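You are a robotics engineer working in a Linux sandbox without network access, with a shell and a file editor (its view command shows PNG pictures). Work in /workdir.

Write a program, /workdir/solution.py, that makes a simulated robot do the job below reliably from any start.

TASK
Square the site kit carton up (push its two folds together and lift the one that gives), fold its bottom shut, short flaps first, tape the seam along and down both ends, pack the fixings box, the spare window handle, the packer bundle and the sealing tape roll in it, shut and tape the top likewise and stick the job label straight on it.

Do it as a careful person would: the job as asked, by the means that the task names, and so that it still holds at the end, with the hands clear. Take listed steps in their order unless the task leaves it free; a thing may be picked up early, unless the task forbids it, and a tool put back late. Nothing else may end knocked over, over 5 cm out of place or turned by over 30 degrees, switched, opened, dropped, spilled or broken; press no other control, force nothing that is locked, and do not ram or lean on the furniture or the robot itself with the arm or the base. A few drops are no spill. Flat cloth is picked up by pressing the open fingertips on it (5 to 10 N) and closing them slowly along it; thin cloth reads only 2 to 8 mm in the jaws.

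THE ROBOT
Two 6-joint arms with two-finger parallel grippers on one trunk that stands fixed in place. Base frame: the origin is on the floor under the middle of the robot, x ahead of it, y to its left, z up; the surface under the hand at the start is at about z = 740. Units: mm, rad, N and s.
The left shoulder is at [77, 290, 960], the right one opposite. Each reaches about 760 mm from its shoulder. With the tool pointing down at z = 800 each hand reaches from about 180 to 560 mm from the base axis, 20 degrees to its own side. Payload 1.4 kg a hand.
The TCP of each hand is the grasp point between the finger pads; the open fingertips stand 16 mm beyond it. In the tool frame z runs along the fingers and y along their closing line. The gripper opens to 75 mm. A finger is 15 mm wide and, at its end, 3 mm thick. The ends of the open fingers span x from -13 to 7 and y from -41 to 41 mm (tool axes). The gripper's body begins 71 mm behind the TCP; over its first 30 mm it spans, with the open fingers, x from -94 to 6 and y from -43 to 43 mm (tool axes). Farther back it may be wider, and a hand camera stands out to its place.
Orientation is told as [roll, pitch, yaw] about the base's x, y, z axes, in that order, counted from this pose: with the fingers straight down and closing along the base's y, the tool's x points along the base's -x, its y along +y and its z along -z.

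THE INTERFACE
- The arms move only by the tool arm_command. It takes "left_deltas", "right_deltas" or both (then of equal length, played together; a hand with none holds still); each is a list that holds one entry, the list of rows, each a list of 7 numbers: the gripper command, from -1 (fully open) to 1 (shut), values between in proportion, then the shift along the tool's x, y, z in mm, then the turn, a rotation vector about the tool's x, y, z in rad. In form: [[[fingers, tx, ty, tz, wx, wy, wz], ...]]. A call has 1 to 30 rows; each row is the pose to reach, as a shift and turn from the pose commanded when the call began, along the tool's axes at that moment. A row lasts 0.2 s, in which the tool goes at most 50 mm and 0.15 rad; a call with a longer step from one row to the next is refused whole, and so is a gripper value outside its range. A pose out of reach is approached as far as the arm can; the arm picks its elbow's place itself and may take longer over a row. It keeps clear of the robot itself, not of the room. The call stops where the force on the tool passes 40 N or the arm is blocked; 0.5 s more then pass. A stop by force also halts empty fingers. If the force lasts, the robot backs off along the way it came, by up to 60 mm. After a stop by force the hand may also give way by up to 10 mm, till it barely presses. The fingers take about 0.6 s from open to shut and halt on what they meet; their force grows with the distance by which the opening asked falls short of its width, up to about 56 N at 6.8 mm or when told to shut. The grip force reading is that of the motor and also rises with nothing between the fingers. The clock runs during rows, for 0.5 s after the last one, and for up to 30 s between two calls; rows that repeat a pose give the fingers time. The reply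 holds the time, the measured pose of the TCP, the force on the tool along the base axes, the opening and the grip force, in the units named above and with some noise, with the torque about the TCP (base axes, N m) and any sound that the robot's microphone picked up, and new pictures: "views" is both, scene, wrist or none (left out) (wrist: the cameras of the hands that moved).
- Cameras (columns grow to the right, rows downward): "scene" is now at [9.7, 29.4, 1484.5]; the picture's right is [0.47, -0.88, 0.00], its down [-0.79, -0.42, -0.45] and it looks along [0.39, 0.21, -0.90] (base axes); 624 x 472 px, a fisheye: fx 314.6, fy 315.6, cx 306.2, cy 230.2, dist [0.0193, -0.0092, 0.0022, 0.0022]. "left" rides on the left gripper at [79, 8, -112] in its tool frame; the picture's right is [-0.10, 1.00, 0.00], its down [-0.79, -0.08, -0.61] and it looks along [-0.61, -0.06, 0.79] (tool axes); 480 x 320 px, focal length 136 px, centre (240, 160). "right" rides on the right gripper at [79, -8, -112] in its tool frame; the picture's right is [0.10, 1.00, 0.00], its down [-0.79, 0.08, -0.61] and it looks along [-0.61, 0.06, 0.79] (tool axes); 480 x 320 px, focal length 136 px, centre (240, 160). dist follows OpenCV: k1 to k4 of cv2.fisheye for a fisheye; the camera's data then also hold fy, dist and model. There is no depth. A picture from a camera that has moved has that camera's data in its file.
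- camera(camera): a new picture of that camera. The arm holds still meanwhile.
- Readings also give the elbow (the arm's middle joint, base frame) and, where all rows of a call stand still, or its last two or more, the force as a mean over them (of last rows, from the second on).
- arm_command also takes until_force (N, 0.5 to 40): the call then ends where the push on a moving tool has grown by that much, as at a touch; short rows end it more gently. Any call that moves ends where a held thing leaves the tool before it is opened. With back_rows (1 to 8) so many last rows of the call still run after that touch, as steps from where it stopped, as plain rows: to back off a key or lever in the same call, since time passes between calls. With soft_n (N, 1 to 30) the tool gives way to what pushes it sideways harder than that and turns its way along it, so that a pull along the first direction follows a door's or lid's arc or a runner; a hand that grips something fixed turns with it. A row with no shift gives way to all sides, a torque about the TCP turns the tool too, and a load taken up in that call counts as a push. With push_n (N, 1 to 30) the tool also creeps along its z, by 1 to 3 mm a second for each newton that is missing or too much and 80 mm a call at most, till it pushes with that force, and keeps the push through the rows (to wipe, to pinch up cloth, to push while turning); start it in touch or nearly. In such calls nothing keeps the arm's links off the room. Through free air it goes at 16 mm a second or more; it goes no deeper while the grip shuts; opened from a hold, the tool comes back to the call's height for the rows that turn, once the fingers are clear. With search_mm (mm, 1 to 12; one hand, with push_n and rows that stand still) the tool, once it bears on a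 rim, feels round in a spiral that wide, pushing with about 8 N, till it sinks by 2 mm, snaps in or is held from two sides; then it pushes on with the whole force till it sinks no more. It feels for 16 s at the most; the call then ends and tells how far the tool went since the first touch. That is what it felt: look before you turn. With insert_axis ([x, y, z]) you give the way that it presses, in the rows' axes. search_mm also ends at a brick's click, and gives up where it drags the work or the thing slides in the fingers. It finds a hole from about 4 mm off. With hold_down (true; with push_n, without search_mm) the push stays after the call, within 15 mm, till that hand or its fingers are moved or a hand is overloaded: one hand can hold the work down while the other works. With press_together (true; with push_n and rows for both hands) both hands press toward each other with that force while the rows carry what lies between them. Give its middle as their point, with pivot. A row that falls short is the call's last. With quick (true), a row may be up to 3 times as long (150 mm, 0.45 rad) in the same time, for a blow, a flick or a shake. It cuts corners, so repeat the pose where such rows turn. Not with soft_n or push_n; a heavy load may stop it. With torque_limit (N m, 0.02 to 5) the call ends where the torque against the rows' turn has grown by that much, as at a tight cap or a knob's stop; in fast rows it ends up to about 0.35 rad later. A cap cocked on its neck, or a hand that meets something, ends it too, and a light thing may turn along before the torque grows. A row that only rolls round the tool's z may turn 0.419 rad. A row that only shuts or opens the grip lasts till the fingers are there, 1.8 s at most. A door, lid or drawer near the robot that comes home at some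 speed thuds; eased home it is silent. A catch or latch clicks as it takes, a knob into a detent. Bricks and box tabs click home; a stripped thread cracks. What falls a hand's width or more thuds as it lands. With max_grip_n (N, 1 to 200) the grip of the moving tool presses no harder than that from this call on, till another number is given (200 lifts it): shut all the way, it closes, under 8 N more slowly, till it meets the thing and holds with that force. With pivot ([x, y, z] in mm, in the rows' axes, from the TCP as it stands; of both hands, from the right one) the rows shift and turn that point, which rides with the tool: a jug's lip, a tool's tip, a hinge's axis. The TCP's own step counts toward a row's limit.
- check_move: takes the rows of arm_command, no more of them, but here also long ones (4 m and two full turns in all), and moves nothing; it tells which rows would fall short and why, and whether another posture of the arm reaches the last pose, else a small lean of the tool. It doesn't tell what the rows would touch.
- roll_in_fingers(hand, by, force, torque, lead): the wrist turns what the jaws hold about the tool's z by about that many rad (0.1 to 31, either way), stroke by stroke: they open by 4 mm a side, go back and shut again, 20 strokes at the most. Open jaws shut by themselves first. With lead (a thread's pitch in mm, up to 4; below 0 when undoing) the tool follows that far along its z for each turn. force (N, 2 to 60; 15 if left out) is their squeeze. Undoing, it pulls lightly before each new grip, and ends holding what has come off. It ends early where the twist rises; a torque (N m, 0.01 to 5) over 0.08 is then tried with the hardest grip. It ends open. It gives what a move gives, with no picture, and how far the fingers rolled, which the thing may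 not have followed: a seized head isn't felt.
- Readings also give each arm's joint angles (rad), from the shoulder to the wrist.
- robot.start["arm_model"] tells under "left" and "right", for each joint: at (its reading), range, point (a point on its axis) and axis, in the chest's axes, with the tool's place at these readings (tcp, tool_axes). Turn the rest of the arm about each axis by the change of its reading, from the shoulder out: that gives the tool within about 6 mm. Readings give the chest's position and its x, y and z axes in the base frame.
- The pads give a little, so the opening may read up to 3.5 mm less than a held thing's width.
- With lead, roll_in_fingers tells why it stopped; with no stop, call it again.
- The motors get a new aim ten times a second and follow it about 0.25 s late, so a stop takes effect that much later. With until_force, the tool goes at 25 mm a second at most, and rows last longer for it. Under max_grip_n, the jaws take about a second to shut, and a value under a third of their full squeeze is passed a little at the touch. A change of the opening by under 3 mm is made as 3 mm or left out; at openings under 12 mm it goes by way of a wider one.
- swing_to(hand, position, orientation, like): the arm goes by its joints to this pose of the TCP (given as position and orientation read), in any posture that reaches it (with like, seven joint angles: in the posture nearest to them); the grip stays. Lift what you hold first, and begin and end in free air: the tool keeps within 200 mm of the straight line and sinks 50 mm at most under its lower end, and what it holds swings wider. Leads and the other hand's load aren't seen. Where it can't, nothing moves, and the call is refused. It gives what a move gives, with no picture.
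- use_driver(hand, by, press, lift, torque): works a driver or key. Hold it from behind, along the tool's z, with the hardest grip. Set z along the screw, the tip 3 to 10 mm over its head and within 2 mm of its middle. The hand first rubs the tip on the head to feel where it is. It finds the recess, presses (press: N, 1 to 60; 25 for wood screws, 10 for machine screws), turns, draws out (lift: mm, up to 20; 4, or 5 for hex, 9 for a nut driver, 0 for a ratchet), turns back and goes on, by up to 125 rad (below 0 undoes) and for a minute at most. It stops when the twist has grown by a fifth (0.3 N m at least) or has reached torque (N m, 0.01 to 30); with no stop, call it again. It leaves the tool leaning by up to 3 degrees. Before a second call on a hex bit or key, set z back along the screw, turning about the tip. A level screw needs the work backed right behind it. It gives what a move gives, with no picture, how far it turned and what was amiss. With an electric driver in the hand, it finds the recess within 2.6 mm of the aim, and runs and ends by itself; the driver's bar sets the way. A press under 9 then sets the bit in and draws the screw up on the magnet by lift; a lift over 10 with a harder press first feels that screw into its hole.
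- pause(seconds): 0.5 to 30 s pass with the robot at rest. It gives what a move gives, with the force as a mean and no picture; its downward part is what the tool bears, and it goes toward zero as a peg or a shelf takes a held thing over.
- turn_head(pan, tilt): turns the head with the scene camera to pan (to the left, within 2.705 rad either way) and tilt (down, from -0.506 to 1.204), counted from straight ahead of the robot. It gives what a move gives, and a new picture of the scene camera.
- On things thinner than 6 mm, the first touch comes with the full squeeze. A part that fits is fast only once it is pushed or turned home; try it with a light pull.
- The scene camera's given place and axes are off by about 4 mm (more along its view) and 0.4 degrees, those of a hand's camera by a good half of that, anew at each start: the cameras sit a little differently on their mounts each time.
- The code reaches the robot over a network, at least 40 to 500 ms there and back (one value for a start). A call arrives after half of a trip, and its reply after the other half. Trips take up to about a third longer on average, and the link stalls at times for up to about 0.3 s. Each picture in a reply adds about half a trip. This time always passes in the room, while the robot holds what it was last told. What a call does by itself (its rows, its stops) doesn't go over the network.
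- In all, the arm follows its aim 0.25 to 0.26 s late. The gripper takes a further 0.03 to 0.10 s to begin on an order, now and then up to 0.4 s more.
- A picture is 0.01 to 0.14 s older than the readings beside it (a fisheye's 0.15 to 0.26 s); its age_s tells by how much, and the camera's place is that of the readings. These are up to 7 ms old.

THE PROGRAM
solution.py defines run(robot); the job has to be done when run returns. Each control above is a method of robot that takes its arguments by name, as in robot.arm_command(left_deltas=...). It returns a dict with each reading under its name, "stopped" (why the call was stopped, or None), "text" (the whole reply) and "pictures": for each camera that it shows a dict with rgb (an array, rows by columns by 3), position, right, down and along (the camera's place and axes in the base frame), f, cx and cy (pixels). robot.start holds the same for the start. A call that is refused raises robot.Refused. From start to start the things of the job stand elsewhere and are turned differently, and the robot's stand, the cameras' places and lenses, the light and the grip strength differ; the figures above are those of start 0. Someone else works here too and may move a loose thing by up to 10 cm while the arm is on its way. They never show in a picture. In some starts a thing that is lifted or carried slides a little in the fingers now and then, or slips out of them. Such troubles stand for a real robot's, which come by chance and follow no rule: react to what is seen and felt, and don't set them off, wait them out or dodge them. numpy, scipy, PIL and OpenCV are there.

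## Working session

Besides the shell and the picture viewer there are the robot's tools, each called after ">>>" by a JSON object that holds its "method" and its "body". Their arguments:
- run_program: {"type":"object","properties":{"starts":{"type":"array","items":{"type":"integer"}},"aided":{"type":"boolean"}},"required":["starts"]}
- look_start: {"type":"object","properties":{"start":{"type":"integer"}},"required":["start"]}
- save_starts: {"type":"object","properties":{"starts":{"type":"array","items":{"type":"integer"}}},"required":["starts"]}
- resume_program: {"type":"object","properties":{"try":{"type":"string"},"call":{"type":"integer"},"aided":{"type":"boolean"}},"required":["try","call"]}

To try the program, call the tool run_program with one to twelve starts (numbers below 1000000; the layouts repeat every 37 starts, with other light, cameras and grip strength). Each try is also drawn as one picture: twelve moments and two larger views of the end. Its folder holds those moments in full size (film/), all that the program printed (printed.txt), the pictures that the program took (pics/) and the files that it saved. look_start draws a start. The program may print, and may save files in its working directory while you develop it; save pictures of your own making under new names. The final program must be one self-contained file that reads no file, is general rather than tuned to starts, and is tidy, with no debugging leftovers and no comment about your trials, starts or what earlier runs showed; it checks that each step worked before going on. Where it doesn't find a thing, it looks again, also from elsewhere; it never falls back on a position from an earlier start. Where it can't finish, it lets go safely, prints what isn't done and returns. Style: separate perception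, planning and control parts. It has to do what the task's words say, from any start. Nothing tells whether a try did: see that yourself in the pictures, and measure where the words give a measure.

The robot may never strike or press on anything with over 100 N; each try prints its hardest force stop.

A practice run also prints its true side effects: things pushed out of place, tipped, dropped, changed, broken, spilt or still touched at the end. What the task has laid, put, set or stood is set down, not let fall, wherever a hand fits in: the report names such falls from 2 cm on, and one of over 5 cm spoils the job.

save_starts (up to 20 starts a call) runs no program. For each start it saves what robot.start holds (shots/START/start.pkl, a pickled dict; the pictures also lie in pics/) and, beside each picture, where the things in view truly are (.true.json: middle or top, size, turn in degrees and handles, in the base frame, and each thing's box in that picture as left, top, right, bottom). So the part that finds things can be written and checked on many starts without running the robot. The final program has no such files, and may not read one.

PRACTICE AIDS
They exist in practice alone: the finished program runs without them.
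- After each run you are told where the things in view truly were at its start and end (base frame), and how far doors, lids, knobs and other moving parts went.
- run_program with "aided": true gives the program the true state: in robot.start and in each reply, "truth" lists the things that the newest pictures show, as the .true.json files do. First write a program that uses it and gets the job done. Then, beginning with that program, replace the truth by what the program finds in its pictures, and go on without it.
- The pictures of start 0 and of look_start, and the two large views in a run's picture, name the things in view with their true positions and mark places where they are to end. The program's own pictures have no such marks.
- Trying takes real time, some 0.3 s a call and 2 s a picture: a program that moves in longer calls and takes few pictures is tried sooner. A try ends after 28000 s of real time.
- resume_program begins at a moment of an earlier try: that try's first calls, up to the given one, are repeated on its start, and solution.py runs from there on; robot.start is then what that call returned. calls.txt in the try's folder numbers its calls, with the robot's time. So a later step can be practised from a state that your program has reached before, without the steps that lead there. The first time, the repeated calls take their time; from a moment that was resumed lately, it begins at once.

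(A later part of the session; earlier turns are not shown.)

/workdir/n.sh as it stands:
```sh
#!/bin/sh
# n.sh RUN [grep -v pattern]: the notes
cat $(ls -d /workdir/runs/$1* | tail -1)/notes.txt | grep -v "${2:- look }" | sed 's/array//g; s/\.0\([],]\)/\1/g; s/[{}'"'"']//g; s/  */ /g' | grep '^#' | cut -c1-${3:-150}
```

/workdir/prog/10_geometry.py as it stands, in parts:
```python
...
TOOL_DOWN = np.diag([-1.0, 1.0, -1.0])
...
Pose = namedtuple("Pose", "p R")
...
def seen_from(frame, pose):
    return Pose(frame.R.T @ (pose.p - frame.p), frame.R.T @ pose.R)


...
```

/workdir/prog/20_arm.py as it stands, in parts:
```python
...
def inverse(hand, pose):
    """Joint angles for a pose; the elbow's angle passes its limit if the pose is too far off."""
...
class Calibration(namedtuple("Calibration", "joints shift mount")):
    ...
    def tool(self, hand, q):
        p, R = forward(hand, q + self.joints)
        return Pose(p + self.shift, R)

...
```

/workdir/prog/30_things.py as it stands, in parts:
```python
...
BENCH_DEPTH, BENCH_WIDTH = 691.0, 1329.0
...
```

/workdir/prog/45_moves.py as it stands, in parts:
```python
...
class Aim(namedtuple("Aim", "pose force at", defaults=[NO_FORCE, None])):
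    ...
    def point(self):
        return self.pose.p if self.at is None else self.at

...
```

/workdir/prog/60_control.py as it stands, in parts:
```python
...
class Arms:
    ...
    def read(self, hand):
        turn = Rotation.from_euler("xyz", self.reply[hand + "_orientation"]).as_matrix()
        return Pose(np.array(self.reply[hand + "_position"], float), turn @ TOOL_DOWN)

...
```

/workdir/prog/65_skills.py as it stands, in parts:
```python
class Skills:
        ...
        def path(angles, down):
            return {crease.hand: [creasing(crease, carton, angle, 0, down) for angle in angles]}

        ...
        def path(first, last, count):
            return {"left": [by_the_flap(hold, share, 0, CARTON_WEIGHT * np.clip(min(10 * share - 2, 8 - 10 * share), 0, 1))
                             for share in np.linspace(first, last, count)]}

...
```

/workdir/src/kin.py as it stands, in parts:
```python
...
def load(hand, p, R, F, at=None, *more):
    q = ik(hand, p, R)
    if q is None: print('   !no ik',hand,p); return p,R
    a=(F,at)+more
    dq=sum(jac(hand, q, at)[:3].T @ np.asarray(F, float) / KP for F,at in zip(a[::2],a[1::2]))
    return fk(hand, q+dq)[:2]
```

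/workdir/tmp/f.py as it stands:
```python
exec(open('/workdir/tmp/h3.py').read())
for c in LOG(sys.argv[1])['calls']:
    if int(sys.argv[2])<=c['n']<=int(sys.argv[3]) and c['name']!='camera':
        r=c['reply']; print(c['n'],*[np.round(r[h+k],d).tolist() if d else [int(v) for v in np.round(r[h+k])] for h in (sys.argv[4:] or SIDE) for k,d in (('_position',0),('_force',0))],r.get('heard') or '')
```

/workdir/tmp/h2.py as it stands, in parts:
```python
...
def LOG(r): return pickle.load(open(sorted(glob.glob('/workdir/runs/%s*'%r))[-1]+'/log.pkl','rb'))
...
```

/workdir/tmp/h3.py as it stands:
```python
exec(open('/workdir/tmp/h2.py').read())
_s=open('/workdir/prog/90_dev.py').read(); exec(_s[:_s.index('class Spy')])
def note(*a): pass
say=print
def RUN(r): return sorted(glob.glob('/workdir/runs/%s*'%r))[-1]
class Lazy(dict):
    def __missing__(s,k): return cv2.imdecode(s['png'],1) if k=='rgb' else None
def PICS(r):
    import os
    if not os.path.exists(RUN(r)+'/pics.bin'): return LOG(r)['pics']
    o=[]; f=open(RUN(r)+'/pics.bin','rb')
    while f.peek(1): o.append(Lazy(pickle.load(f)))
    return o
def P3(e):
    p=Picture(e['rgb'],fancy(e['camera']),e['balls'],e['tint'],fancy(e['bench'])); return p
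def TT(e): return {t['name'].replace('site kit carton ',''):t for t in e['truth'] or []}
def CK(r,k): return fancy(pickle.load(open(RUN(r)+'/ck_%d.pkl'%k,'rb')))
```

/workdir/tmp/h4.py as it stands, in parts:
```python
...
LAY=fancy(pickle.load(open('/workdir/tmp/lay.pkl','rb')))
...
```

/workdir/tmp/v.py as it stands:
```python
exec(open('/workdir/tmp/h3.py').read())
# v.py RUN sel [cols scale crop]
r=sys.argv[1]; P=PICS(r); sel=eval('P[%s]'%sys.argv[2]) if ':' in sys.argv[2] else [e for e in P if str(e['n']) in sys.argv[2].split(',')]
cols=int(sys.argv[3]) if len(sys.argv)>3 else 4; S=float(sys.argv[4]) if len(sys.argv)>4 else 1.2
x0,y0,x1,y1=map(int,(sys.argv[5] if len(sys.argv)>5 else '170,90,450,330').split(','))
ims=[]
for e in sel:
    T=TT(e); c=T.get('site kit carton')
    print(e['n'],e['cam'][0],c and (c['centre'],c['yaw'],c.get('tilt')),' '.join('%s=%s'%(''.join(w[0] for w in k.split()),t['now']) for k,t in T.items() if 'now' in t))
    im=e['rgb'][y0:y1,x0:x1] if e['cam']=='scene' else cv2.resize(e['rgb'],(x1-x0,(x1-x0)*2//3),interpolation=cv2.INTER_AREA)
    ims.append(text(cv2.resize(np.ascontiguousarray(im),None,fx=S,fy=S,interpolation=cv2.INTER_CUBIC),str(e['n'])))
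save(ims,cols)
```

View /workdir/tmp/m.png

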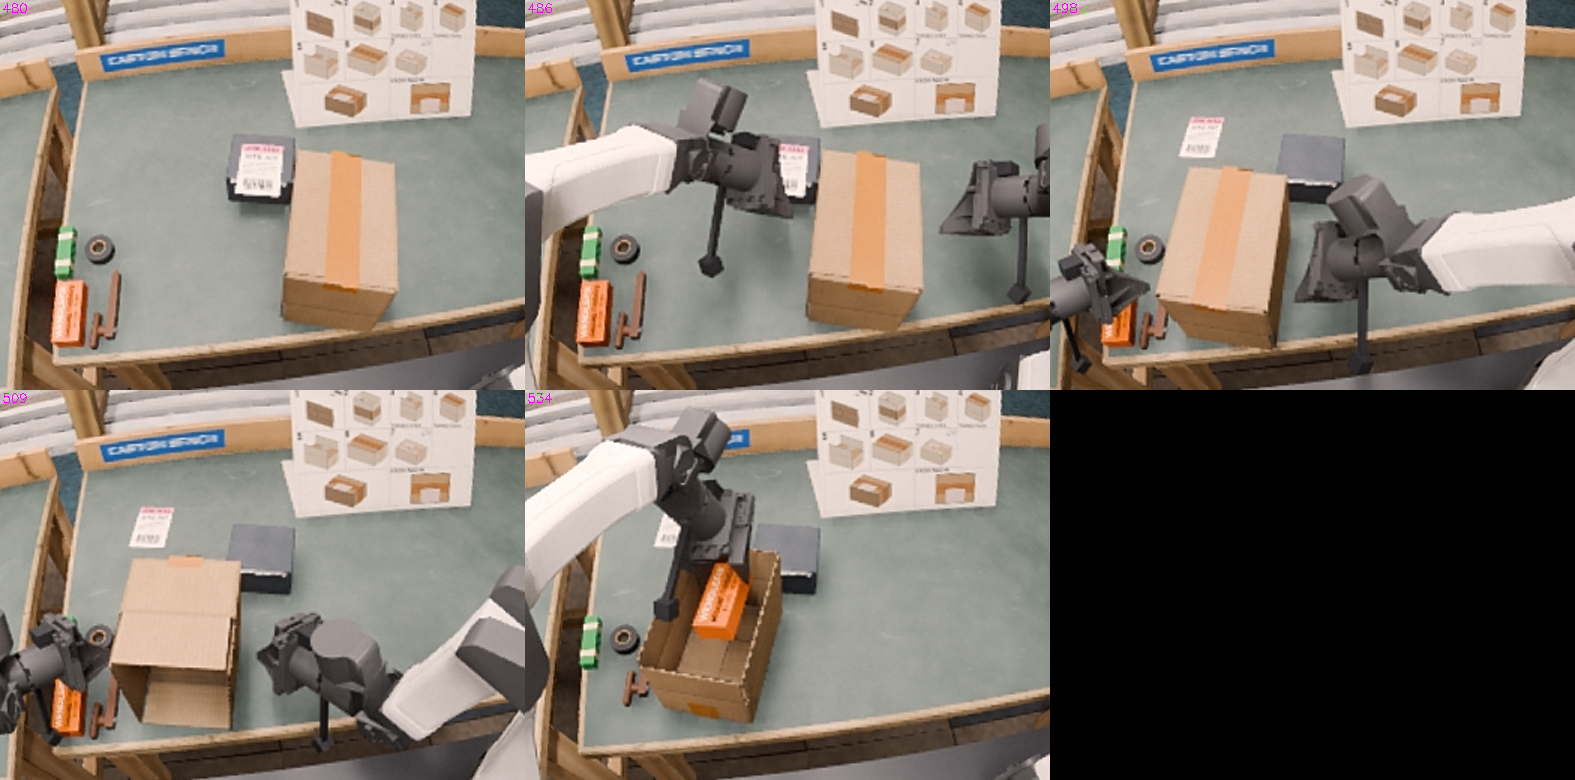

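```bash
cd /workdir && sed -n '/^def hand_balls/,$p' prog/20_arm.py; sed -n '/^def fill/,/^def ramp/p' prog/10_geometry.py | head -70; cat tmp/pl.py
```

```text
def hand_balls(opening):
    finger = FINGER_BALLS + [0, opening / 2, 0, 0]
    return np.vstack([finger, finger * [1, -1, 1, 1], PALM_BALLS])


def carried_by(pose, balls):
    return np.hstack([pose.p + balls[:, :3] @ pose.R.T, balls[:, 3:]])


def arm_balls(hand, q, on_tool):
    """Balls that fill the arm, after those that ride on its tool."""
    pose, (_, root, elbow, flexor, wrist, _), axes = chain(hand, q)
    back, link = SIDE[hand] * axes[4], unit(wrist - flexor)
    offset = cross(unit(flexor - elbow), axes[1])
    balls = [(*wrist + back * d - link * e, r)
             for d, e, r in ((35, 0, 32), (60, 0, 31), (60, 35, 28), (35, 60, 30), (0, 74, 40))]
    balls += [(*elbow + (flexor - elbow) * t + offset * 30 * (1 - t), r)
              for t, r in zip(np.linspace(0, 0.85, 7), (58, 52, 42, 36, 34, 34, 34))]
    balls += [(*root + (elbow - root) * t, r)
              for t, r in zip(np.linspace(0.2, 0.85, 5), (45, 42, 42, 45, 52))]
    return np.vstack([carried_by(pose, on_tool), balls])


BASE = Pose(np.zeros(3), np.eye(3))
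TRUNK = [block(BASE, (-80, -420, 860), (160, 420, 895)),
         block(BASE, (-80, -50, 890), (5, 50, 1550)),
         *(block(BASE, (-80, 245 * s, 790), (178, 420 * s, 900)) for s in SIDE.values())]


def gap_to_body(hand, balls):
    """Of an arm's balls from the trunk, and of its hand and wrist from its own shoulder."""
    joint = np.array([[*shoulder(hand) + 18 * X, 68.0]])
    return min(gap_to_boxes(balls[:-10], TRUNK), gap_between_balls(balls[:-12], joint))
def fill(box, radius):
    """Balls (rows of x, y, z, radius) that fill a box."""
    radius = min(radius, max(box.half.min(), 8.0))
    ways = [np.linspace(-half, half, math.ceil(half / radius) + 1)
            for half in np.maximum(box.half - radius, 0)]
    centres = box.centre + np.array(list(itertools.product(*ways))) @ box.axes.T
    return np.hstack([centres, np.full((len(centres), 1), radius)])


def gap_to_boxes(balls, boxes):
    """The least distance of balls from boxes; below 0 if they overlap."""
    if not len(boxes) or not len(balls):
        return math.inf
    centres, axes, halves = (np.array(part) for part in zip(*boxes))
    out = np.abs((balls[None, :, :3] - centres[:, None]) @ axes) - halves[:, None]
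    distance = np.linalg.norm(np.maximum(out, 0), axis=2) + np.minimum(out.max(axis=2), 0)
    return float((distance - balls[:, 3]).min())


def gap_between_balls(a, b):
    return float((cdist(a[:, :3], b[:, :3]) - a[:, 3:] - b[:, 3]).min())


def gap_on_bench(a, b):
    """How far two boxes are apart seen from above, along the edge that parts them best."""
    ways = np.hstack([a.axes, b.axes])[:2].T
    ways = np.array([unit(way) for way in ways if np.linalg.norm(way) > 0.5])
    sa, sb = corners(a)[:, :2] @ ways.T, corners(b)[:, :2] @ ways.T
    return float(np.maximum(sa.min(0) - sb.max(0), sb.min(0) - sa.max(0)).max())


exec(open('/workdir/tmp/h4.py').read())
def f(s): return '%3.0f,%4.0f,%3.0f'%tuple(s)
import os; SHORT=os.environ.get('SHORT')
LAST=[1]; _sf=Planner.spot_for
def sf(self,thing,merits,spots):
    r=_sf(self,thing,merits,spots); LAST[0]=min(merits(thing if r==thing.spot else thing.moved(r))); return r
Planner.spot_for=sf
def go(n):
    L=LAY[n]; T=dict(L['things']); P=Planner(L['bench'],T); o='%2d fr%3.0f F %s'%(n,P.front,f(T['carton'].spot)); t0=time.process_time(); tm=[]; ims=[]
    def tk():
        nonlocal t0; t=time.process_time(); tm.append(t-t0); t0=t
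    def carry(c,pick):
        nonlocal o
        for k in range(3):
            s=pick(c)
            if s==c.spot:
                if LAST[0]<0.6: o+=' !!%.1f'%LAST[0]
                return c
            m,sh=P.carry(c,s); o+=' >%s%s(%.1f)'%('F' if sh and isinstance(sh.hold,FlapHold) else '',f(sh.landed.spot) if sh else f(s),m)
            if not sh: raise Trouble('carry')
            c=sh.landed
        raise Trouble('loop')
    try:
        def do(tr):
            nonlocal o
            if isinstance(tr,Drag): o+=' DRAG'+tr.presses[0].hand[0]; T[tr.thing.kind.name]=tr.thing.moved(tr.spot); return
            k=tr.thing.kind; o+=' %s%s'%(k.name[0],'R' if tr.hand=='right' and k is not GUN else '')+'(%.0f/%.0f)'%(math.degrees(math.acos(-tr.grasp.R[2,2])),abs(math.degrees(math.asin(tr.grasp.R[2,1]))))
            if tr.target.p[2]>TABLE+1: del T[k.name]
            else: T[k.name]=Thing(k,Spot(*tr.target.p[:2],bearing(tr.target.R[:,0])))
        for k in range(10):
            tr=P.clearing()
            if not tr: break
            do(tr)
        o+=''.join(' LEFT '+k.name for k in CONTENTS if P.in_the_way(T[k.name])); tk(); ims.append(top(T.values(),L['bench'],str(n),6.0))
        if SHORT=='2': return o,ims
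        c=T['carton']; s=P.squaring_spot(c); tk(); o+=' !!%.1f'%LAST[0] if LAST[0]<0.6 else ''
        if s!=c.spot: d=P.drag(c,s); o+=' drag %s(%.1f %s)'%(f(s),d.merit,[(p.pitch,p.roll) for p in d.option.presses])
        m,sh=P.stand_up(Thing(LYING,s,(90.,))); tk(); c=sh.landed; o+=' up %s(%.1f %d/%d)'%(f(c.spot),m,sh.hold.turn,sh.hold.slant)
        c=carry(c,P.folding_spot); o+=' T'
        c=carry(c._replace(angles=(85,85,0,0)),P.taping_spot); tk(); T['carton']=c; home=T[GUN.name].spot
        if SHORT: return o+' t '+' '.join('%.0f'%x for x in tm),ims
        m,tr=P.gun_to_hand(); do(tr); o+='%s(%.1f)'%(f(T[GUN.name].spot),m); tk()
        o+=' E'; c=carry(c._replace(angles=SHUT),lambda c:P.tipping_spot(c,tipping_on_end)); m,sh=P.tip_on_end(c); c=sh.landed; o+=' end %s(%.1f)'%(f(c.spot),m)
        m,sh=P.tip_upright(c); c=sh.landed; o+=' upr %s(%.1f)'%(f(c.spot),m); tk()
        o+=' P'; c=carry(c,P.packing_spot); tk(); T['carton']=c
        for k in CONTENTS:
            for j in range(3):
                if k.name in T: o+=' %.1f'%P.into_carton(T[k.name]).merit; do(P.packing(k))
        tk(); o+=' S'; c=carry(c,P.folding_spot); o+=' T'; c=carry(c._replace(angles=(85,85,0,0)),P.taping_spot); tk()
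        T['carton']=c; m,tr=P.gun_home(home); do(tr); o+=' L'; c=carry(c._replace(angles=SHUT),P.labelling_spot); m,p=P.labelling(c); o+=' %s %d(%.1f)'%(p.hand[0],p.turn,m); tk()
    except Exception as e: o+=' FAIL %r'%e
    return o+' t '+' '.join('%.0f'%x for x in tm),ims
if __name__=='__main__':
    from multiprocessing import Pool
    with Pool(2) as p:
        I=[]
        for o,i in p.imap(go,[int(a) for a in sys.argv[1:]] or range(37)): print(o,flush=True); I+=i
        save(I,5)
```

```bash
cd /workdir && python3 - <<'E'
exec(open('/workdir/tmp/h4.py').read())
for k in range(37):
    b,T=LAY[k][:2]
    f=T['label feeder'].spot
    print(k,'front',round(b.spot.x-BENCH_DEPTH/2),'left',round(b.spot.y+BENCH_WIDTH/2),'feeder',np.round(f).tolist(),'label x',round(f.x-57),end=' | ' if k%2==0 else '\n')
E
```

```text
Traceback (most recent call last):
  File "<stdin>", line 3, in <module>
KeyError: slice(None, 2, None)
```

```bash
cd /workdir && sed -n '/^FINGER_BALLS/,/^def hand_balls/p' prog/20_arm.py; python3 - <<'E'
exec(open('/workdir/tmp/h4.py').read())
for k in range(37):
    b,T=LAY[k]['bench'],LAY[k]['things']
    f=T['label feeder'].spot
    print(k,'fr',round(b.spot.x-BENCH_DEPTH/2),'le',round(b.spot.y+BENCH_WIDTH/2),'F',np.round(f).astype(int).tolist(),end=' | ' if k%3<2 else '\n')
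E
python3 tmp/f.py 081_start304 558 586 left | awk '{printf "%s; ", $0}'
```

```text
FINGER_BALLS = np.array([(-3, 1, 11, 5), (-8, 2, 4, 6), (1, 2, 2, 5), (-13, 3, -8, 9), (-2, 3, -9, 8),
                         (-22, 5, -22, 12), (-6, 5, -23, 11), (-42, 8, -38, 15), (-10, 8, -42, 15),
                         (-70, 8, -56, 14)], float)
PALM_BALLS = np.array([(x, y, -80, 22) for x in (-16, -44, -72) for y in (-21, 21)]
                      + [(-44, 0, z, 31) for z in (-115, -140, -165)]
                      + [(90, 0, -120, 16), (62, 0, -118, 7), (38, 0, -116, 7), (14, 0, -114, 9)],
                      float)


def hand_balls(opening):
0 fr 259 le 467 F [600, 109, -27] | 1 fr 207 le 518 F [602, 171, -19] | 2 fr 258 le 363 F [633, 48, 35]
3 fr 313 le 504 F [707, 185, -10] | 4 fr 257 le 461 F [600, 111, -25] | 5 fr 222 le 366 F [581, 73, -20]
6 fr 308 le 418 F [594, 171, 22] | 7 fr 314 le 411 F [659, 27, 2] | 8 fr 265 le 315 F [553, -69, -12]
9 fr 263 le 409 F [556, 97, -7] | 10 fr 313 le 471 F [698, 167, -13] | 11 fr 363 le 359 F [729, 16, 28]
12 fr 265 le 363 F [617, -18, 1] | 13 fr 367 le 528 F [727, 244, 3] | 14 fr 209 le 417 F [563, 73, -7]
15 fr 367 le 418 F [720, 67, 6] | 16 fr 264 le 419 F [619, 101, -16] | 17 fr 368 le 469 F [715, 135, 0]
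18 fr 259 le 419 F [627, 83, 20] | 19 fr 212 le 468 F [583, 152, 27] | 20 fr 218 le 454 F [560, 130, 0]
21 fr 215 le 522 F [570, 188, 16] | 22 fr 309 le 313 F [673, -56, 9] | 23 fr 260 le 373 F [617, 25, -8]
24 fr 267 le 415 F [635, 47, 22] | 25 fr 260 le 362 F [610, 30, 0] | 26 fr 212 le 361 F [580, 52, 18]
27 fr 258 le 312 F [610, -20, 0] | 28 fr 261 le 366 F [580, 21, -4] | 29 fr 268 le 364 F [601, -63, 19]
30 fr 311 le 473 F [690, 172, -4] | 31 fr 220 le 367 F [553, 17, -1] | 32 fr 315 le 316 F [663, -17, 0]
33 fr 365 le 364 F [687, 87, -2] | 34 fr 317 le 417 F [620, 54, -27] | 35 fr 210 le 371 F [599, 43, 33]
36 fr 315 le 524 F [702, 170, 8] | 558 [408, 72, 964] [-1, 0, 0] ; 560 [408, 72, 964] [-1, 0, 0] ; 561 [408, 72, 959] [0, 0, 0] ; 562 [408, 72, 957] [0, 0, -1] ; 563 [420, 62, 793] [0, 0, 4] ; 564 [418, 63, 791] [1, -3, 3] ; 565 [423, 60, 792] [2, -4, 6] ; 566 [422, 61, 793] [4, -5, 11] ; 567 [414, 67, 790] [5, -6, 14] ; 568 [382, 100, 906] [2, -1, -2] ; 569 [388, 97, 951] [0, 0, -3] ; 570 [394, 91, 963] [-1, 2, -2] ; 571 [398, 88, 957] [-1, 1, -2] ; 572 [403, 81, 802] [-7, 2, 23] ; 573 [414, 73, 791] [-4, 2, 6] ; 574 [419, 70, 789] [-6, 3, 15] ; 575 [419, 70, 789] [-3, 1, 17] ; 576 [418, 71, 788] [-1, -1, 20] ; 577 [396, 92, 904] [1, 0, -3] ; 578 [401, 90, 949] [-1, 0, -2] ; 579 [407, 85, 962] [0, 0, -2] ; 580 [408, 84, 958] [-2, 1, -1] ; 581 [416, 77, 787] [0, -1, 4] ; 582 [416, 77, 787] [-1, 0, 3] ; 583 [416, 77, 785] [-3, 1, 16] ; 584 [414, 78, 783] [-3, 0, 15] ; 585 [409, 82, 777] [-1, -2, 18] ; 586 [409, 82, 777] [-1, -1, 18] ; 
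```

```bash
cd /workdir && cat > tmp/cam.py <<'E'
exec(open('/workdir/tmp/h3.py').read())
r=sys.argv[1]; ck=CK(r,int(sys.argv[2])); cal=ck['A']['calibration']['left']
c=ck['job']['things']['carton']; print(c.spot)
for e in LOG(r)['calls']:
    if int(sys.argv[3])<=e['n']<=int(sys.argv[4]) and e['name']!='camera':
        R=Rotation.from_euler('xyz',e['reply']['left_orientation']).as_matrix()@TOOL_DOWN
        q=inverse('left',Pose(np.array(e['reply']['left_position'],float),R)); p=seen_from(c.frame,cal.tool('left',q))
        print(e['n'],'tcp',p.p.round(),'z',p.R[:,2].round(2),'x',p.R[:,0].round(2),'cam',point(p,90,0,-120).round(),'palm',point(p,-72,21,-80).round(),point(p,-72,-21,-80).round())
E
python3 tmp/cam.py 081_start304 8 560 568; python3 tmp/cam.py 081_start304 9 606 620 | head -9; for s in 299 300 302 318 325; do ./n.sh 081_start$s 'follow\|find\|tape \| look ' | grep -c caught; done;  grep -h 'caught\| set ' runs/08[01]*/notes.txt | grep -v 'set 21\|set 22' | awk '/caught/{c++} /set/{s++} END{print c,s}'; grep caught runs/0[78]*/notes.txt | cut -c6-80
```

```text
Spot(x=np.float64(402.62203120211416), y=np.float64(61.90660183524204), yaw=np.float64(-19.017187991280355))
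560 tcp [  1.  15. 224.] z [ 0.7  0.  -0.8] x [-0.8 -0.  -0.7] cam [-145.   14.  255.] palm [  3.  36. 331.] [  3.  -6. 331.]
561 tcp [  1.  15. 219.] z [ 0.7  0.  -0.8] x [-0.8 -0.  -0.7] cam [-145.   14.  250.] palm [  3.  36. 326.] [  3.  -6. 326.]
562 tcp [  2.  15. 217.] z [ 0.7  0.  -0.8] x [-0.8 -0.  -0.7] cam [-145.   14.  248.] palm [  3.  36. 324.] [  4.  -6. 324.]
563 tcp [13. 10. 57.] z [ 0.7 -0.  -0.7] x [-0.7 -0.  -0.7] cam [-135.   10.   83.] palm [ 11.  32. 164.] [ 11. -10. 165.]
564 tcp [11. 11. 54.] z [ 0.7 -0.  -0.7] x [-0.7 -0.  -0.7] cam [-137.   11.   79.] palm [  8.  34. 162.] [  8.  -8. 162.]
565 tcp [16.  9. 56.] z [ 0.7 -0.  -0.7] x [-0.7 -0.  -0.7] cam [-133.   10.   74.] palm [  8.  34. 163.] [  8.  -8. 164.]
566 tcp [15. 10. 58.] z [ 0.7 -0.  -0.7] x [-0.7 -0.  -0.7] cam [-135.   11.   73.] palm [  5.  35. 164.] [  5.  -7. 165.]
567 tcp [ 5. 13. 54.] z [ 0.7 -0.  -0.7] x [-0.7 -0.  -0.7] cam [-144.   15.   72.] palm [ -3.  39. 160.] [ -4.  -3. 162.]
568 tcp [-34.  33. 166.] z [ 0.6 -0.  -0.8] x [-0.8  0.  -0.6] cam [-179.   33.  204.] palm [-27.  54. 273.] [-27.  12. 273.]
Spot(x=np.float64(402.57605519956803), y=np.float64(61.90371373736174), yaw=np.float64(-19.004119765333986))
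606 tcp [ 47.  52. 212.] z [ 0.6  0.2 -0.8] x [-0.8  0.2 -0.6] cam [-99.  48. 249.] palm [ 53.  43. 322.] [ 51.   3. 310.]
607 tcp [ 47.  53. 213.] z [ 0.6  0.2 -0.8] x [-0.8  0.2 -0.6] cam [-99.  48. 249.] palm [ 53.  43. 322.] [ 51.   3. 310.]
608 tcp [ 47.  53. 213.] z [ 0.6  0.2 -0.8] x [-0.8  0.2 -0.6] cam [-98.  49. 249.] palm [ 53.  43. 322.] [ 51.   3. 311.]
609 tcp [50. 54. 64.] z [ 0.7  0.2 -0.7] x [-0.8  0.2 -0.6] cam [-96.  51.  96.] palm [ 53.  42. 173.] [ 51.   2. 160.]
610 tcp [50. 54. 63.] z [ 0.7  0.2 -0.7] x [-0.8  0.2 -0.6] cam [-97.  51.  95.] palm [ 53.  42. 172.] [ 51.   2. 160.]
611 tcp [48. 53. 57.] z [ 0.7  0.2 -0.7] x [-0.8  0.2 -0.6] cam [-99.  51.  90.] palm [ 51.  41. 166.] [ 49.   1. 154.]
612 tcp [50. 52. 53.] z [ 0.7  0.2 -0.7] x [-0.8  0.2 -0.6] cam [-96.  51.  84.] palm [ 52.  40. 162.] [ 50.  -0. 150.]
613 tcp [49. 51. 51.] z [ 0.7  0.2 -0.7] x [-0.8  0.2 -0.6] cam [-97.  51.  83.] palm [ 52.  39. 160.] [ 49.  -1. 148.]
0
0
0
2
0
7 132
075_start148/notes.txt:#474 caught [-0.3 -0.7 22.7]
075_start148/notes.txt:#479 caught [-0.7 -0.2 22.3]
075_start148/notes.txt:#509 caught [ 2.4 -2.9 31.3]
075_start148/notes.txt:#515 caught [ 2.7 -3.6 31.5]
075_start148/notes.txt:#521 caught [ 1.8 -2.6 31.5]
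075_start148/notes.txt:#553 caught [ 3.7 -2.2 31. ]
075_start148/notes.txt:#559 caught [ 2.  -3.1 30.9]
075_start148/notes.txt:#564 caught [ 2.9 -4.1 31.2]
075_start148/notes.txt:#597 caught [ 3.3 -2.4 31. ]
075_start148/notes.txt:#603 caught [ 0.5 -2.6 31. ]
075_start148/notes.txt:#609 caught [ 0.2 -1.6 31.1]
075_start157/notes.txt:#866 caught [ 1.4 -1.5 23.6]
075_start157/notes.txt:#871 caught [ 0.9 -0.1 24.4]
075_start157/notes.txt:#876 caught [ 0.1 -0.2 23.4]
075_start157/notes.txt:#884 caught [ 1.4 -1.1 25. ]
076_start211/notes.txt:#71 caught [-0.5 -1.  16.4]
076_start211/notes.txt:#79 caught [-0.6 -0.5 53.8]
076_start211/notes.txt:#87 caught [-3.4 -1.2 59.7]
077_start186/notes.txt:#476 caught [ -6.1 -12.2 137.4]
077_start186/notes.txt:#484 caught [ -7.7 -10.6 135.1]
077_start186/notes.txt:#492 caught [ -7.2 -10.3 132.5]
077_start186/notes.txt:#503 caught [ -1.3  -6.6 248.6]
077_start186/notes.txt:#511 caught [ -1.8  -5.9 245.3]
077_start186/notes.txt:#519 caught [ -2.2  -5.6 241.5]
081_start304/notes.txt:#567 caught [ 2.  -2.6 26.8]
081_start304/notes.txt:#576 caught [ 7.1  0.4 24.8]
081_start304/notes.txt:#613 caught [ 1.1 -2.2 16.8]
081_start318/notes.txt:#591 caught [ 0.3 -0.6 20.1]
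081_start318/notes.txt:#599 caught [ 4.3  0.3 20. ]
081_start327/notes.txt:#96 caught [ 1.9  0.3 23.1]
081_start327/notes.txt:#104 caught [ 3.4  0.5 23.2]
```

```bash
cd /workdir && ./n.sh 081_start310 'follow\|find\|tape \| look ' 150 | awk -F'[# ]' '$2>=255 || ($2>30 && $2<50)' | head -50; ./n.sh 081_start310 'follow\|find' 260 | grep ' look ' | tail -7 | sed 's/.*(tape/(tape/; s/, (labe.*//' ; python3 tmp/f.py 081_start310 272 284 right;  python3 - <<'E'
exec(open('/workdir/tmp/h3.py').read())
print([(e['n'],e['cam'][0]) for e in PICS('081_start310') if 255<e['n']])
for c in LOG('081_start310')['calls']:
    if c['reply'].get('stopped'): print(c['n'],c['reply']['stopped'][:60],c['stack'][2:7],np.round(c['reply']['right_position']),c['reply']['right_opening'],c['reply']['right_gripper_force'],c['reply'].get('heard'))
E
```

```text
#33 confirm fixings box left [-0.8 1.2 -0.2] 1.00 83
#41 TROUBLE stopped in row 7 (left hand): the force on the tool passed its limit at 40 N (the readings are from after the stop); the commanded pose is
#49 confirm fixings box left [0.4 0.6 0.6] 1.00 83
#255 bend 55.83 [5.8 4.4] [3.7 3. ]
#256 bend 67.22 [6.3 4.8] [6.2 4.9]
#258 bend 67.22 [7.2 5.5] [3.1 2.7]
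#259 bend 78.61 [7.7 5.9] [2.1 4.7]
#260 bend 90.00 [8. 6.6] [-2.6 1.4]
#263 == 5 fold the bottom long flaps cpu 4.49 clock 672.60
#267 taped 0.19 0.00 [88. 88. 53. 53.1]
#282 TROUBLE stopped in row 6 (right hand): the held thing left the tool; the commanded pose is now the measured one
#287 taped 0.19 0.00 [88. 88. 53. 53.2]
#307 confirm carton [ 2. -0.8 -0.1] [88. 88. 52.9 53.3] 0.92 131
#310 slid [ 2.5 1.6 -0.8]
#311 TROUBLE stopped in row 5 (right hand): the held thing left the tool; the commanded pose is now the measured one
#320 taped 0.05 0.00 [88. 88. 53.9 53.1]
#322 shift 2.37 [ 390 -120 -19] (0, left: 65, right: 65)
#326 confirm carton [ 0.1 0.1 -0. ] [88. 88. 54.7 52. ] 0.86 186
#327 spread -7.20
#328 spread -7.59
#329 spread -7.52
#350 confirm carton [ 1.5 -0.9 -0.3] [88. 88. 54.5 52.2] 0.89 143
#353 slid [ 1.8 -0.8 -0. ]
#354 TROUBLE stopped in row 25 (right hand): the held thing left the tool; the commanded pose is now the measured one
#363 taped 0.00 0.00 [88. 88. 54.6 52.3]
#377 TROUBLE stopped in row 27 (right hand): the held thing left the tool; the commanded pose is now the measured one
#377 Traceback (most recent call last):
(tape, [436, -634, 22])]
(tape, [440, -625, 30])]
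(tape, [440, -625, 30])]
(tape, [440, -625, 30])]
(tape, [440, -625, 30])]
(tape, [455, -287, -184])]
(tape, [455, -286, -184])]
272 [366, -642, 824] [0, -1, 1] 
273 [365, -642, 813] [0, 0, 2] 
274 [364, -641, 802] [-1, 0, 1] 
275 [364, -641, 788] [0, 1, 0] 
276 [364, -641, 776] [-1, 0, 1] 
277 [365, -641, 767] [-2, 1, 2] 
278 [365, -641, 767] [-2, 0, 3] 
279 [365, -641, 767] [-2, 2, 4] 
280 [366, -641, 768] [0, 0, -4] 
281 [364, -640, 809] [0, 0, -5] 
282 [368, -663, 819] [0, 0, 1] 
283 [374, -666, 827] [-1, 0, -1] 
284 [374, -666, 827] [1, -1, -1] 
[(258, 's'), (263, 's'), (266, 's'), (267, 's'), (268, 's'), (271, 'r'), (286, 's'), (287, 's'), (288, 's'), (289, 's'), (292, 'r'), (307, 's'), (310, 's'), (319, 's'), (320, 's'), (321, 's'), (322, 's'), (326, 's'), (334, 's'), (337, 'r'), (350, 's'), (353, 's'), (362, 's'), (363, 's'), (364, 's'), (367, 'r')]
41 stopped in row 7 (left hand): the force on the tool passed i ['grip:2111', 'take:2572', 'pick:2577', 'move_thing:2604', 'make_room:2669'] [ 132. -570. 1009.] 75.0 0.1 None
282 stopped in row 6 (right hand): the held thing left the tool; ['travel:2017', 'put:2585', 'move_thing:2605', 'lay_gun_to_hand:2742', 'run_the_gun_over:2758'] [ 368. -663.  819.] 0.0 38.5 None
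311 stopped in row 5 (right hand): the held thing left the tool; ['travel:2017', 'find_carton:2359', 'run_the_gun_over:2766', 'tape:2753', 'attempt:2880'] [ 425. -598.  892.] 0.0 40.0 None
354 stopped in row 25 (right hand): the held thing left the tool ['travel:2017', 'find_carton:2359', 'run_the_gun_over:2766', 'tape:2753', 'attempt:2880'] [ 411. -350. 1090.] 0.0 38.6 thud
377 stopped in row 27 (right hand): the held thing left the tool ['travel:2017', 'put:2585', 'move_thing:2605', 'lay_gun_to_hand:2742', 'run_the_gun_over:2758'] [ 455. -576.  821.] 0.0 37.6 None
```

```bash
cd /workdir && cat > tmp/slips.py <<'E'
exec(open('/workdir/tmp/h3.py').read())
import os
for d in sorted(glob.glob('runs/0[78]*')):
    if int(d[5:8])<int(sys.argv[1]) or not os.path.exists(d+'/log.pkl'): continue
    L=pickle.load(open(d+'/log.pkl','rb')); C=[c for c in L['calls'] if c['name']!='camera']
    F=[c['reply']['right_gripper_force'] for c in C if 19<c['reply']['right_opening']<24 and c['reply']['right_gripper_force']>5]
    grips=sum(' grip tape' in n for n in L['notes']); og=sum(' grip ' in n for n in L['notes'])-grips
    S=[]
    for k,c in enumerate(C):
        s=c['reply'].get('stopped') or ''
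        if 'left the tool' in s:
            h='left' if 'left hand' in s else 'right'
            S.append('#%d %s %s z%d op%.1f %s'%(c['n'],h[0],[x.split(':')[0] for x in c['stack'][2:4]],c['reply'][h+'_position'][2],C[k-1]['reply'][h+'_opening'],c['reply'].get('heard') or ''))
    print(d[5:],'F %.0f'%(np.median(F) if F else 0),'gun',grips,'other',og,*S)
E
python3 tmp/slips.py 75
```

```text
075_start148 F 56 gun 2 other 7
075_start150 F 0 gun 0 other 4
075_start157 F 52 gun 6 other 10 #472 l ['travel', 'pack'] z857 op49.0  #1045 r ['lift', 'pick'] z826 op21.7 
075_start171 F 56 gun 2 other 4
076_start185 F 0 gun 0 other 3
076_start186 F 0 gun 0 other 5 #47 l ['travel', 'put'] z822 op49.4 
076_start187 F 0 gun 0 other 5
076_start192 F 0 gun 0 other 5
076_start193 F 0 gun 0 other 5
076_start196 F 0 gun 0 other 4
076_start202 F 0 gun 0 other 4
076_start207 F 0 gun 0 other 6
076_start208 F 0 gun 0 other 4
076_start211 F 0 gun 0 other 5
076_start216 F 0 gun 0 other 4 #60 l ['travel', 'put'] z804 op15.5 
076_start218 F 0 gun 0 other 5
077_start185 F 56 gun 7 other 8 #475 l ['travel', 'pack'] z943 op49.3 thud
077_start186 F 56 gun 3 other 4
077_start187 F 57 gun 2 other 4
077_start192 F 54 gun 2 other 5
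077_start193 F 0 gun 0 other 4
077_start196 F 55 gun 4 other 4 #338 r ['travel', 'run_the_gun_over'] z1161 op21.8 thud #385 r ['settle', 'lower'] z828 op21.8 
077_start202 F 0 gun 0 other 4
077_start207 F 0 gun 4 other 5
077_start208 F 56 gun 2 other 4
077_start211 F 51 gun 4 other 8
077_start216 F 0 gun 0 other 3
077_start218 F 0 gun 0 other 5
080_start227 F 59 gun 2 other 5
080_start229 F 54 gun 2 other 5
080_start230 F 59 gun 12 other 4
080_start233 F 55 gun 2 other 4
080_start235 F 57 gun 2 other 3
080_start237 F 51 gun 11 other 4
080_start239 F 60 gun 2 other 4
080_start244 F 52 gun 12 other 5
080_start251 F 52 gun 2 other 4
080_start253 F 0 gun 0 other 3
080_start255 F 55 gun 4 other 6 #65 l ['lift', 'pick'] z803 op28.2 
080_start256 F 57 gun 2 other 5
081_start299 F 56 gun 4 other 6
081_start300 F 58 gun 4 other 6
081_start302 F 55 gun 6 other 7 #331 r ['lift', 'pick'] z836 op21.8  #902 r ['travel', 'put'] z883 op21.8 
081_start304 F 59 gun 6 other 9
081_start305 F 52 gun 2 other 7
081_start306 F 57 gun 2 other 8
081_start308 F 0 gun 0 other 5
081_start310 F 52 gun 4 other 3 #282 r ['travel', 'put'] z819 op21.8  #311 r ['travel', 'find_carton'] z892 op21.8  #354 r ['travel', 'find_carton'] z1089 op21.8 thud #377 r ['travel', 'put'] z821 op21.8 
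081_start311 F 0 gun 0 other 4
081_start318 F 52 gun 4 other 10 #581 l ['travel', 'pack'] z858 op49.7 
081_start325 F 52 gun 4 other 8 #920 r ['travel', 'put'] z1127 op22.0 thud
081_start327 F 52 gun 3 other 8 #349 r ['lift', 'pick'] z824 op21.8 
```

```bash
cd /workdir && python3 tmp/v.py 081_start310 268,286,307,310,319,350,353,362 4 1.5 330,130,620,400
```

```text
268 s None 
286 s None 
307 s None 
310 s None 
319 s None 
350 s None 
353 s None 
362 s None 
```

View /workdir/tmp/m.png

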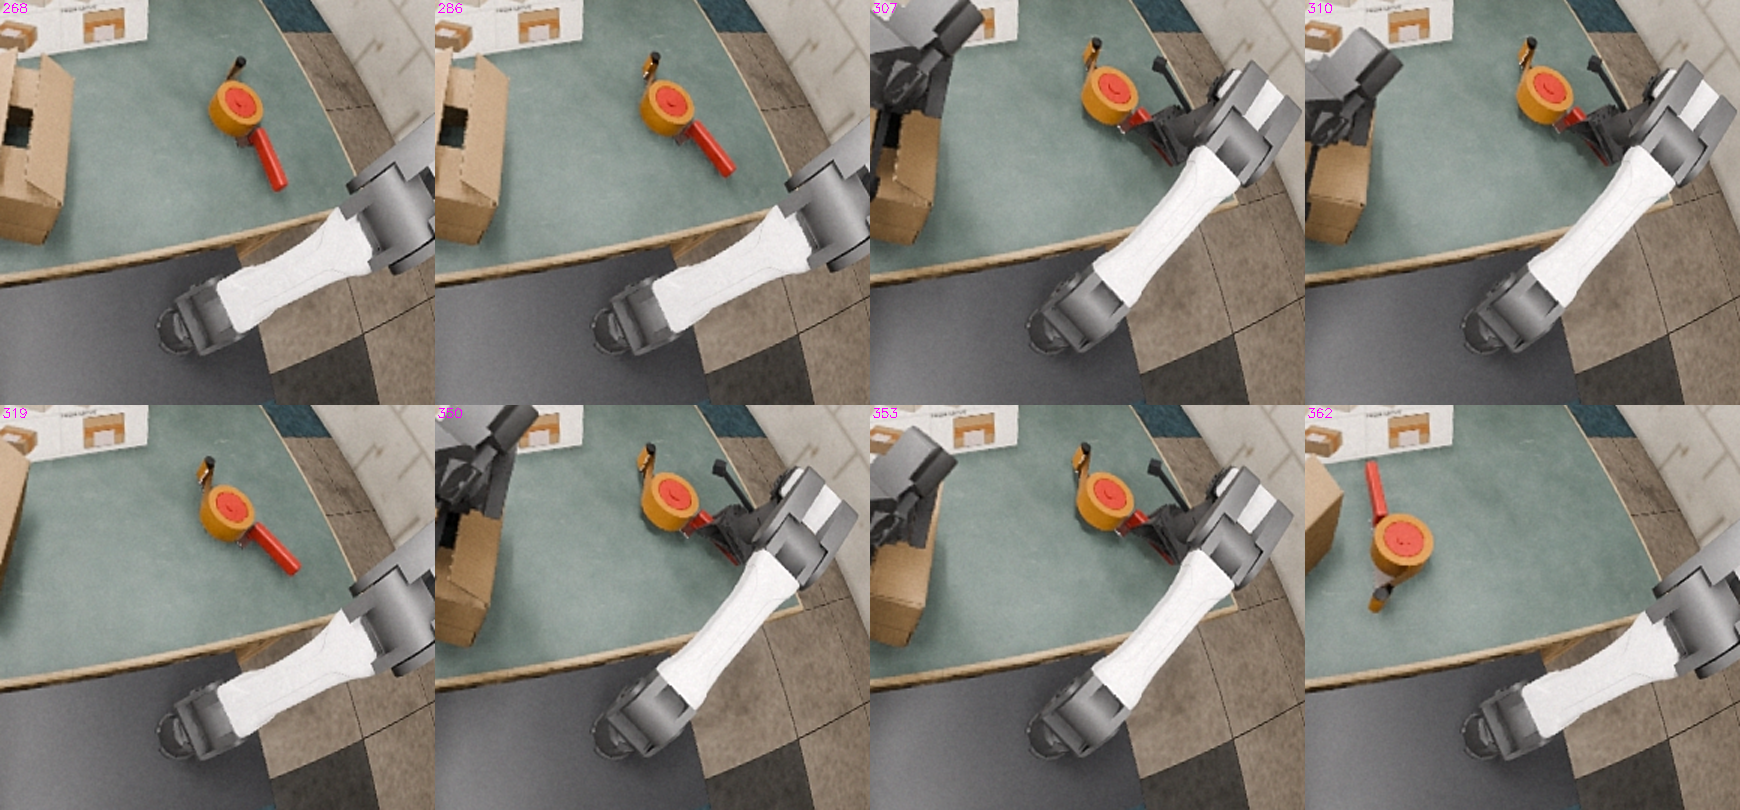

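```bash
cd /workdir && python3 tmp/f.py 081_start310 36 42 left | awk '{printf "%s; ", $0}'; echo; ./n.sh 081_start310 xx 200| awk -F'[# ]' '$2>=28 && $2<=60' | grep -v find | cut -c1-220; echo ---327; ./n.sh 081_start327 'follow\|find\|tape \| look \|bend\|spread' 130 | awk -F'[# ]' '$2>=60 && $2<=215'; ./n.sh 081_start327 'follow\|find' 260 | grep ' look ' | sed 's/\[(leaf.*(cart/(cart/; s/(tape.*(wind/(wind/' | awk -F'[# ]' '$2<=215' | uniq -f2
```

```text
36 [288, 54, 802] [1, 0, 1] ; 37 [288, 53, 788] [-1, 1, 3] ; 38 [288, 53, 787] [0, 2, 9] ; 39 [288, 53, 785] [-1, 5, 18] ; 40 [289, 53, 784] [-1, 6, 22] ; 41 [281, 44, 757] [0, -1, 0] ; 42 [281, 44, 757] [0, 0, 0] ; 
#29 cal right 0.87 1234 [ 18.6 -19.8 41.8 -71.7 31.6 -4.1] [-1.9 -2.2 2.2]
#30 look [(leaf, [768, -275, 6]), (cart, [392, -213, -87]), (tape, [429, -632, 2]), (labe, [563, 70, -7]), (fixi, [288, 53, -15]), (wind, [447, 100, 48]), (pack, [365, 269, 38]), (seal, [318, 151, -0]
#33 confirm fixings box left [-0.8 1.2 -0.2] 1.00 83
#41 TROUBLE stopped in row 7 (left hand): the force on the tool passed its limit at 40 N (the readings are from after the stop); the commanded pose is now the measured one
#46 look [(leaf, [768, -275, 6]), (cart, [392, -213, -87]), (tape, [429, -632, 2]), (labe, [564, 70, -7]), (fixi, [308, -16, -17]), (wind, [447, 99, 48]), (pack, [365, 269, 38]), (seal, [318, 151, -0]
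#49 confirm fixings box left [0.4 0.6 0.6] 1.00 83
#57 grip fixings box 49.30 [-2. 1.3 -2.4]
---327
#62 grip window handle 15.60 [-1.3 0.5 -2. ]
#71 set 15.60 [ 1.8 -0.9 1.5]
#96 caught [ 1.9 0.3 23.1]
#104 caught [ 3.4 0.5 23.2]
#111 set 53.40 [-1.1 -0.2 22.8]
#115 == 1 make room cpu 2.39 clock 223.50
#122 confirm carton [ 0.5 -0.3 0.8] [2.] 0.98 107
#140 confirm carton [-1.5 0.9 0.4] [2.] 0.99 103
#157 confirm carton [-0.4 1.2 -0. ] [2.] 0.98 113
#171 confirm carton [0.1 0.1 0. ] [2.] 0.98 171
#173 TROUBLE stopped in row 9 (left hand): the force on the tool passed its limit at 40 N (the readings are from after the stop); 
#182 confirm carton [-0. 0.1 -0. ] [2.] 0.98 171
#184 TROUBLE stopped in row 10 (left hand): the force on the tool passed its limit at 40 N (the readings are from after the stop);
#194 confirm carton [0. 0.1 0. ] [2.1] 0.98 171
#196 folds left: ([-104. , -3.1, 3.3]), right: ([263.6, 2. , 3.6])
#198 span 324.99
#198 span 324.99
#206 == 2 square the carton up cpu 12.52 clock 511.60
#208 shift 0.55 [375 0 -80] (30, 30)
#212 confirm carton [ 2.1 -2.2 0. ] [93.9] 0.95 148
#30 look (cart, [381, -268, 6]), (wind, [403, 21, -105]), (pack, [365, 255, -37]), (seal, [484, 150, -0])]
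#51 look (cart, [381, -268, 6]), (wind, [403, 21, -106]), (pack, [365, 255, -38]), (seal, [484, 150, -0]), (fixi, [407, 336, 3])]
#75 look (cart, [381, -268, 6]), (wind, [283, 227, -9])]
#115 look (cart, [381, -268, 6]), (wind, [283, 227, -9]), (seal, [505, 336, 2])]
#135 look (cart, [353, -51, -76]), (wind, [283, 227, -9]), (seal, [505, 336, 2])]
#152 look (cart, [363, -53, -89]), (wind, [283, 227, -9]), (seal, [505, 336, 2])]
#168 look (cart, [364, -124, -81]), (wind, [283, 227, -9]), (seal, [505, 336, 2])]
#206 look (cart, [363, -92, -81]), (wind, [283, 227, -9]), (seal, [505, 336, 2])]
#207 look (cart, [363, -93, -81]), (wind, [283, 227, -9]), (seal, [505, 336, 2])]
```

```bash
cd /workdir && python3 tmp/f.py 081_start327 169 198 | cut -c1-90; ./n.sh 081_start327 'find' 300 | awk -F'[# ]' '($2>=75 && $2<=76) || ($2>=171 && $2<=198)' | grep -v '#1.. look'; python3 - <<'E'
exec(open('/workdir/tmp/h3.py').read())
print([(e['n'],e['cam'][0]) for e in PICS('081_start327') if e['n']<215])
E
python3 tmp/v.py 081_start327 30,75,115,171,182,206 3 1.5 100,110,470,380
```

```text
169 [340, 14, 807] [1, 0, 1] [123, -576, 1007] [1, 0, -1] 
170 [340, 14, 806] [0, 0, 1] [406, -417, 810] [0, -1, 1] 
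172 [332, 18, 754] [-3, 5, 8] [403, -412, 756] [0, -2, 3] 
173 [335, 7, 757] [-1, -1, 0] [403, -412, 757] [-2, 0, 1] 
174 [336, 7, 757] [0, -1, 0] [403, -412, 757] [-2, -1, 0] 
175 [336, 7, 757] [0, -1, 0] [403, -412, 757] [-1, 0, 0] 
176 [128, 566, 1006] [1, 0, -1] [403, -412, 757] [-2, 1, 0] 
177 [128, 566, 1006] [0, 0, -1] [404, -413, 757] [0, -1, 0] 
178 [128, 567, 1007] [0, 1, -1] [128, -575, 1004] [0, 0, -2] 
180 [342, 13, 806] [0, 0, 0] [128, -576, 1005] [0, -1, 0] 
181 [342, 13, 806] [1, 0, 1] [407, -412, 812] [0, 0, 2] 
183 [332, 18, 754] [-4, 5, 8] [403, -411, 756] [-1, 0, 4] 
184 [337, 2, 755] [0, 1, 1] [404, -399, 756] [-1, 1, 0] 
185 [337, 2, 755] [0, 0, 0] [404, -399, 756] [-1, 1, 0] 
186 [331, 23, 810] [1, -1, -1] [404, -399, 756] [0, 0, 0] 
187 [331, 23, 810] [0, -1, 0] [404, -399, 756] [-1, -1, 0] 
188 [129, 563, 1008] [0, 0, 0] [404, -399, 756] [0, 0, 1] 
189 [129, 563, 1008] [1, -1, -1] [404, -399, 756] [0, 1, 0] 
190 [128, 563, 1009] [-1, 0, -2] [130, -577, 1004] [0, 0, -1] 
192 [342, 15, 806] [0, 0, 2] [130, -577, 1004] [0, -1, 0] 
193 [341, 15, 806] [1, 2, 0] [406, -414, 807] [0, -1, 1] 
195 [332, 16, 754] [-3, 5, 8] [405, -410, 756] [-1, -1, 3] 
196 [340, -17, 755] [-2, 4, 4] [404, -392, 756] [4, -8, 4] 
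197 [340, -20, 756] [-2, 19, 6] [406, -387, 759] [3, -16, 0] 
198 [339, -16, 755] [-1, 9, 5] [410, -317, 883] [2, -6, 7] 
#75 look [(leaf, [793, -182, -6]), (cart, [381, -268, 6]), (tape, [475, -510, 22]), (labe, [545, 15, -2]), (pack, [365, 255, -37]), (seal, [484, 150, -0]), (fixi, [407, 336, 3]), (wind, [283, 227, -9])]
#171 confirm carton [0.1 0.1 0. ] [2.] 0.98 171
#172 follow left: [-6, 11, -0], right: [-1, -5, 1]
#173 TROUBLE stopped in row 9 (left hand): the force on the tool passed its limit at 40 N (the readings are from after the stop); the commanded pose is now the measured one
#182 confirm carton [-0. 0.1 -0. ] [2.] 0.98 171
#183 follow left: [-6, 11, 0], right: [-1, -3, 1]
#184 TROUBLE stopped in row 10 (left hand): the force on the tool passed its limit at 40 N (the readings are from after the stop); the commanded pose is now the measured one
#194 confirm carton [0. 0.1 0. ] [2.1] 0.98 171
#195 follow left: [-7, 10, 0], right: [1, -2, 1]
#196 follow left: [-4, 3, 1], right: [4, -13, 0]
#196 folds left: ([-104. , -3.1, 3.3]), right: ([263.6, 2. , 3.6])
#197 follow left: [0, -3, 2], right: [2, 6, 3]
#198 follow left: [-1, 3, -1], right: [12, -2, 5]
#198 span 324.99
#198 span 324.99
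[(4, 's'), (5, 's'), (7, 'l'), (9, 'l'), (11, 'l'), (13, 'l'), (15, 'l'), (19, 'r'), (21, 'r'), (23, 'r'), (25, 'r'), (27, 'r'), (30, 's'), (33, 'l'), (51, 's'), (55, 'l'), (75, 's'), (78, 'l'), (115, 's'), (116, 's'), (122, 's'), (135, 's'), (140, 's'), (152, 's'), (157, 's'), (168, 's'), (171, 's'), (179, 's'), (182, 's'), (191, 's'), (194, 's'), (206, 's'), (207, 's'), (208, 's'), (212, 's')]
30 s None 
75 s None 
115 s None 
171 s None 
182 s None 
206 s None 
```

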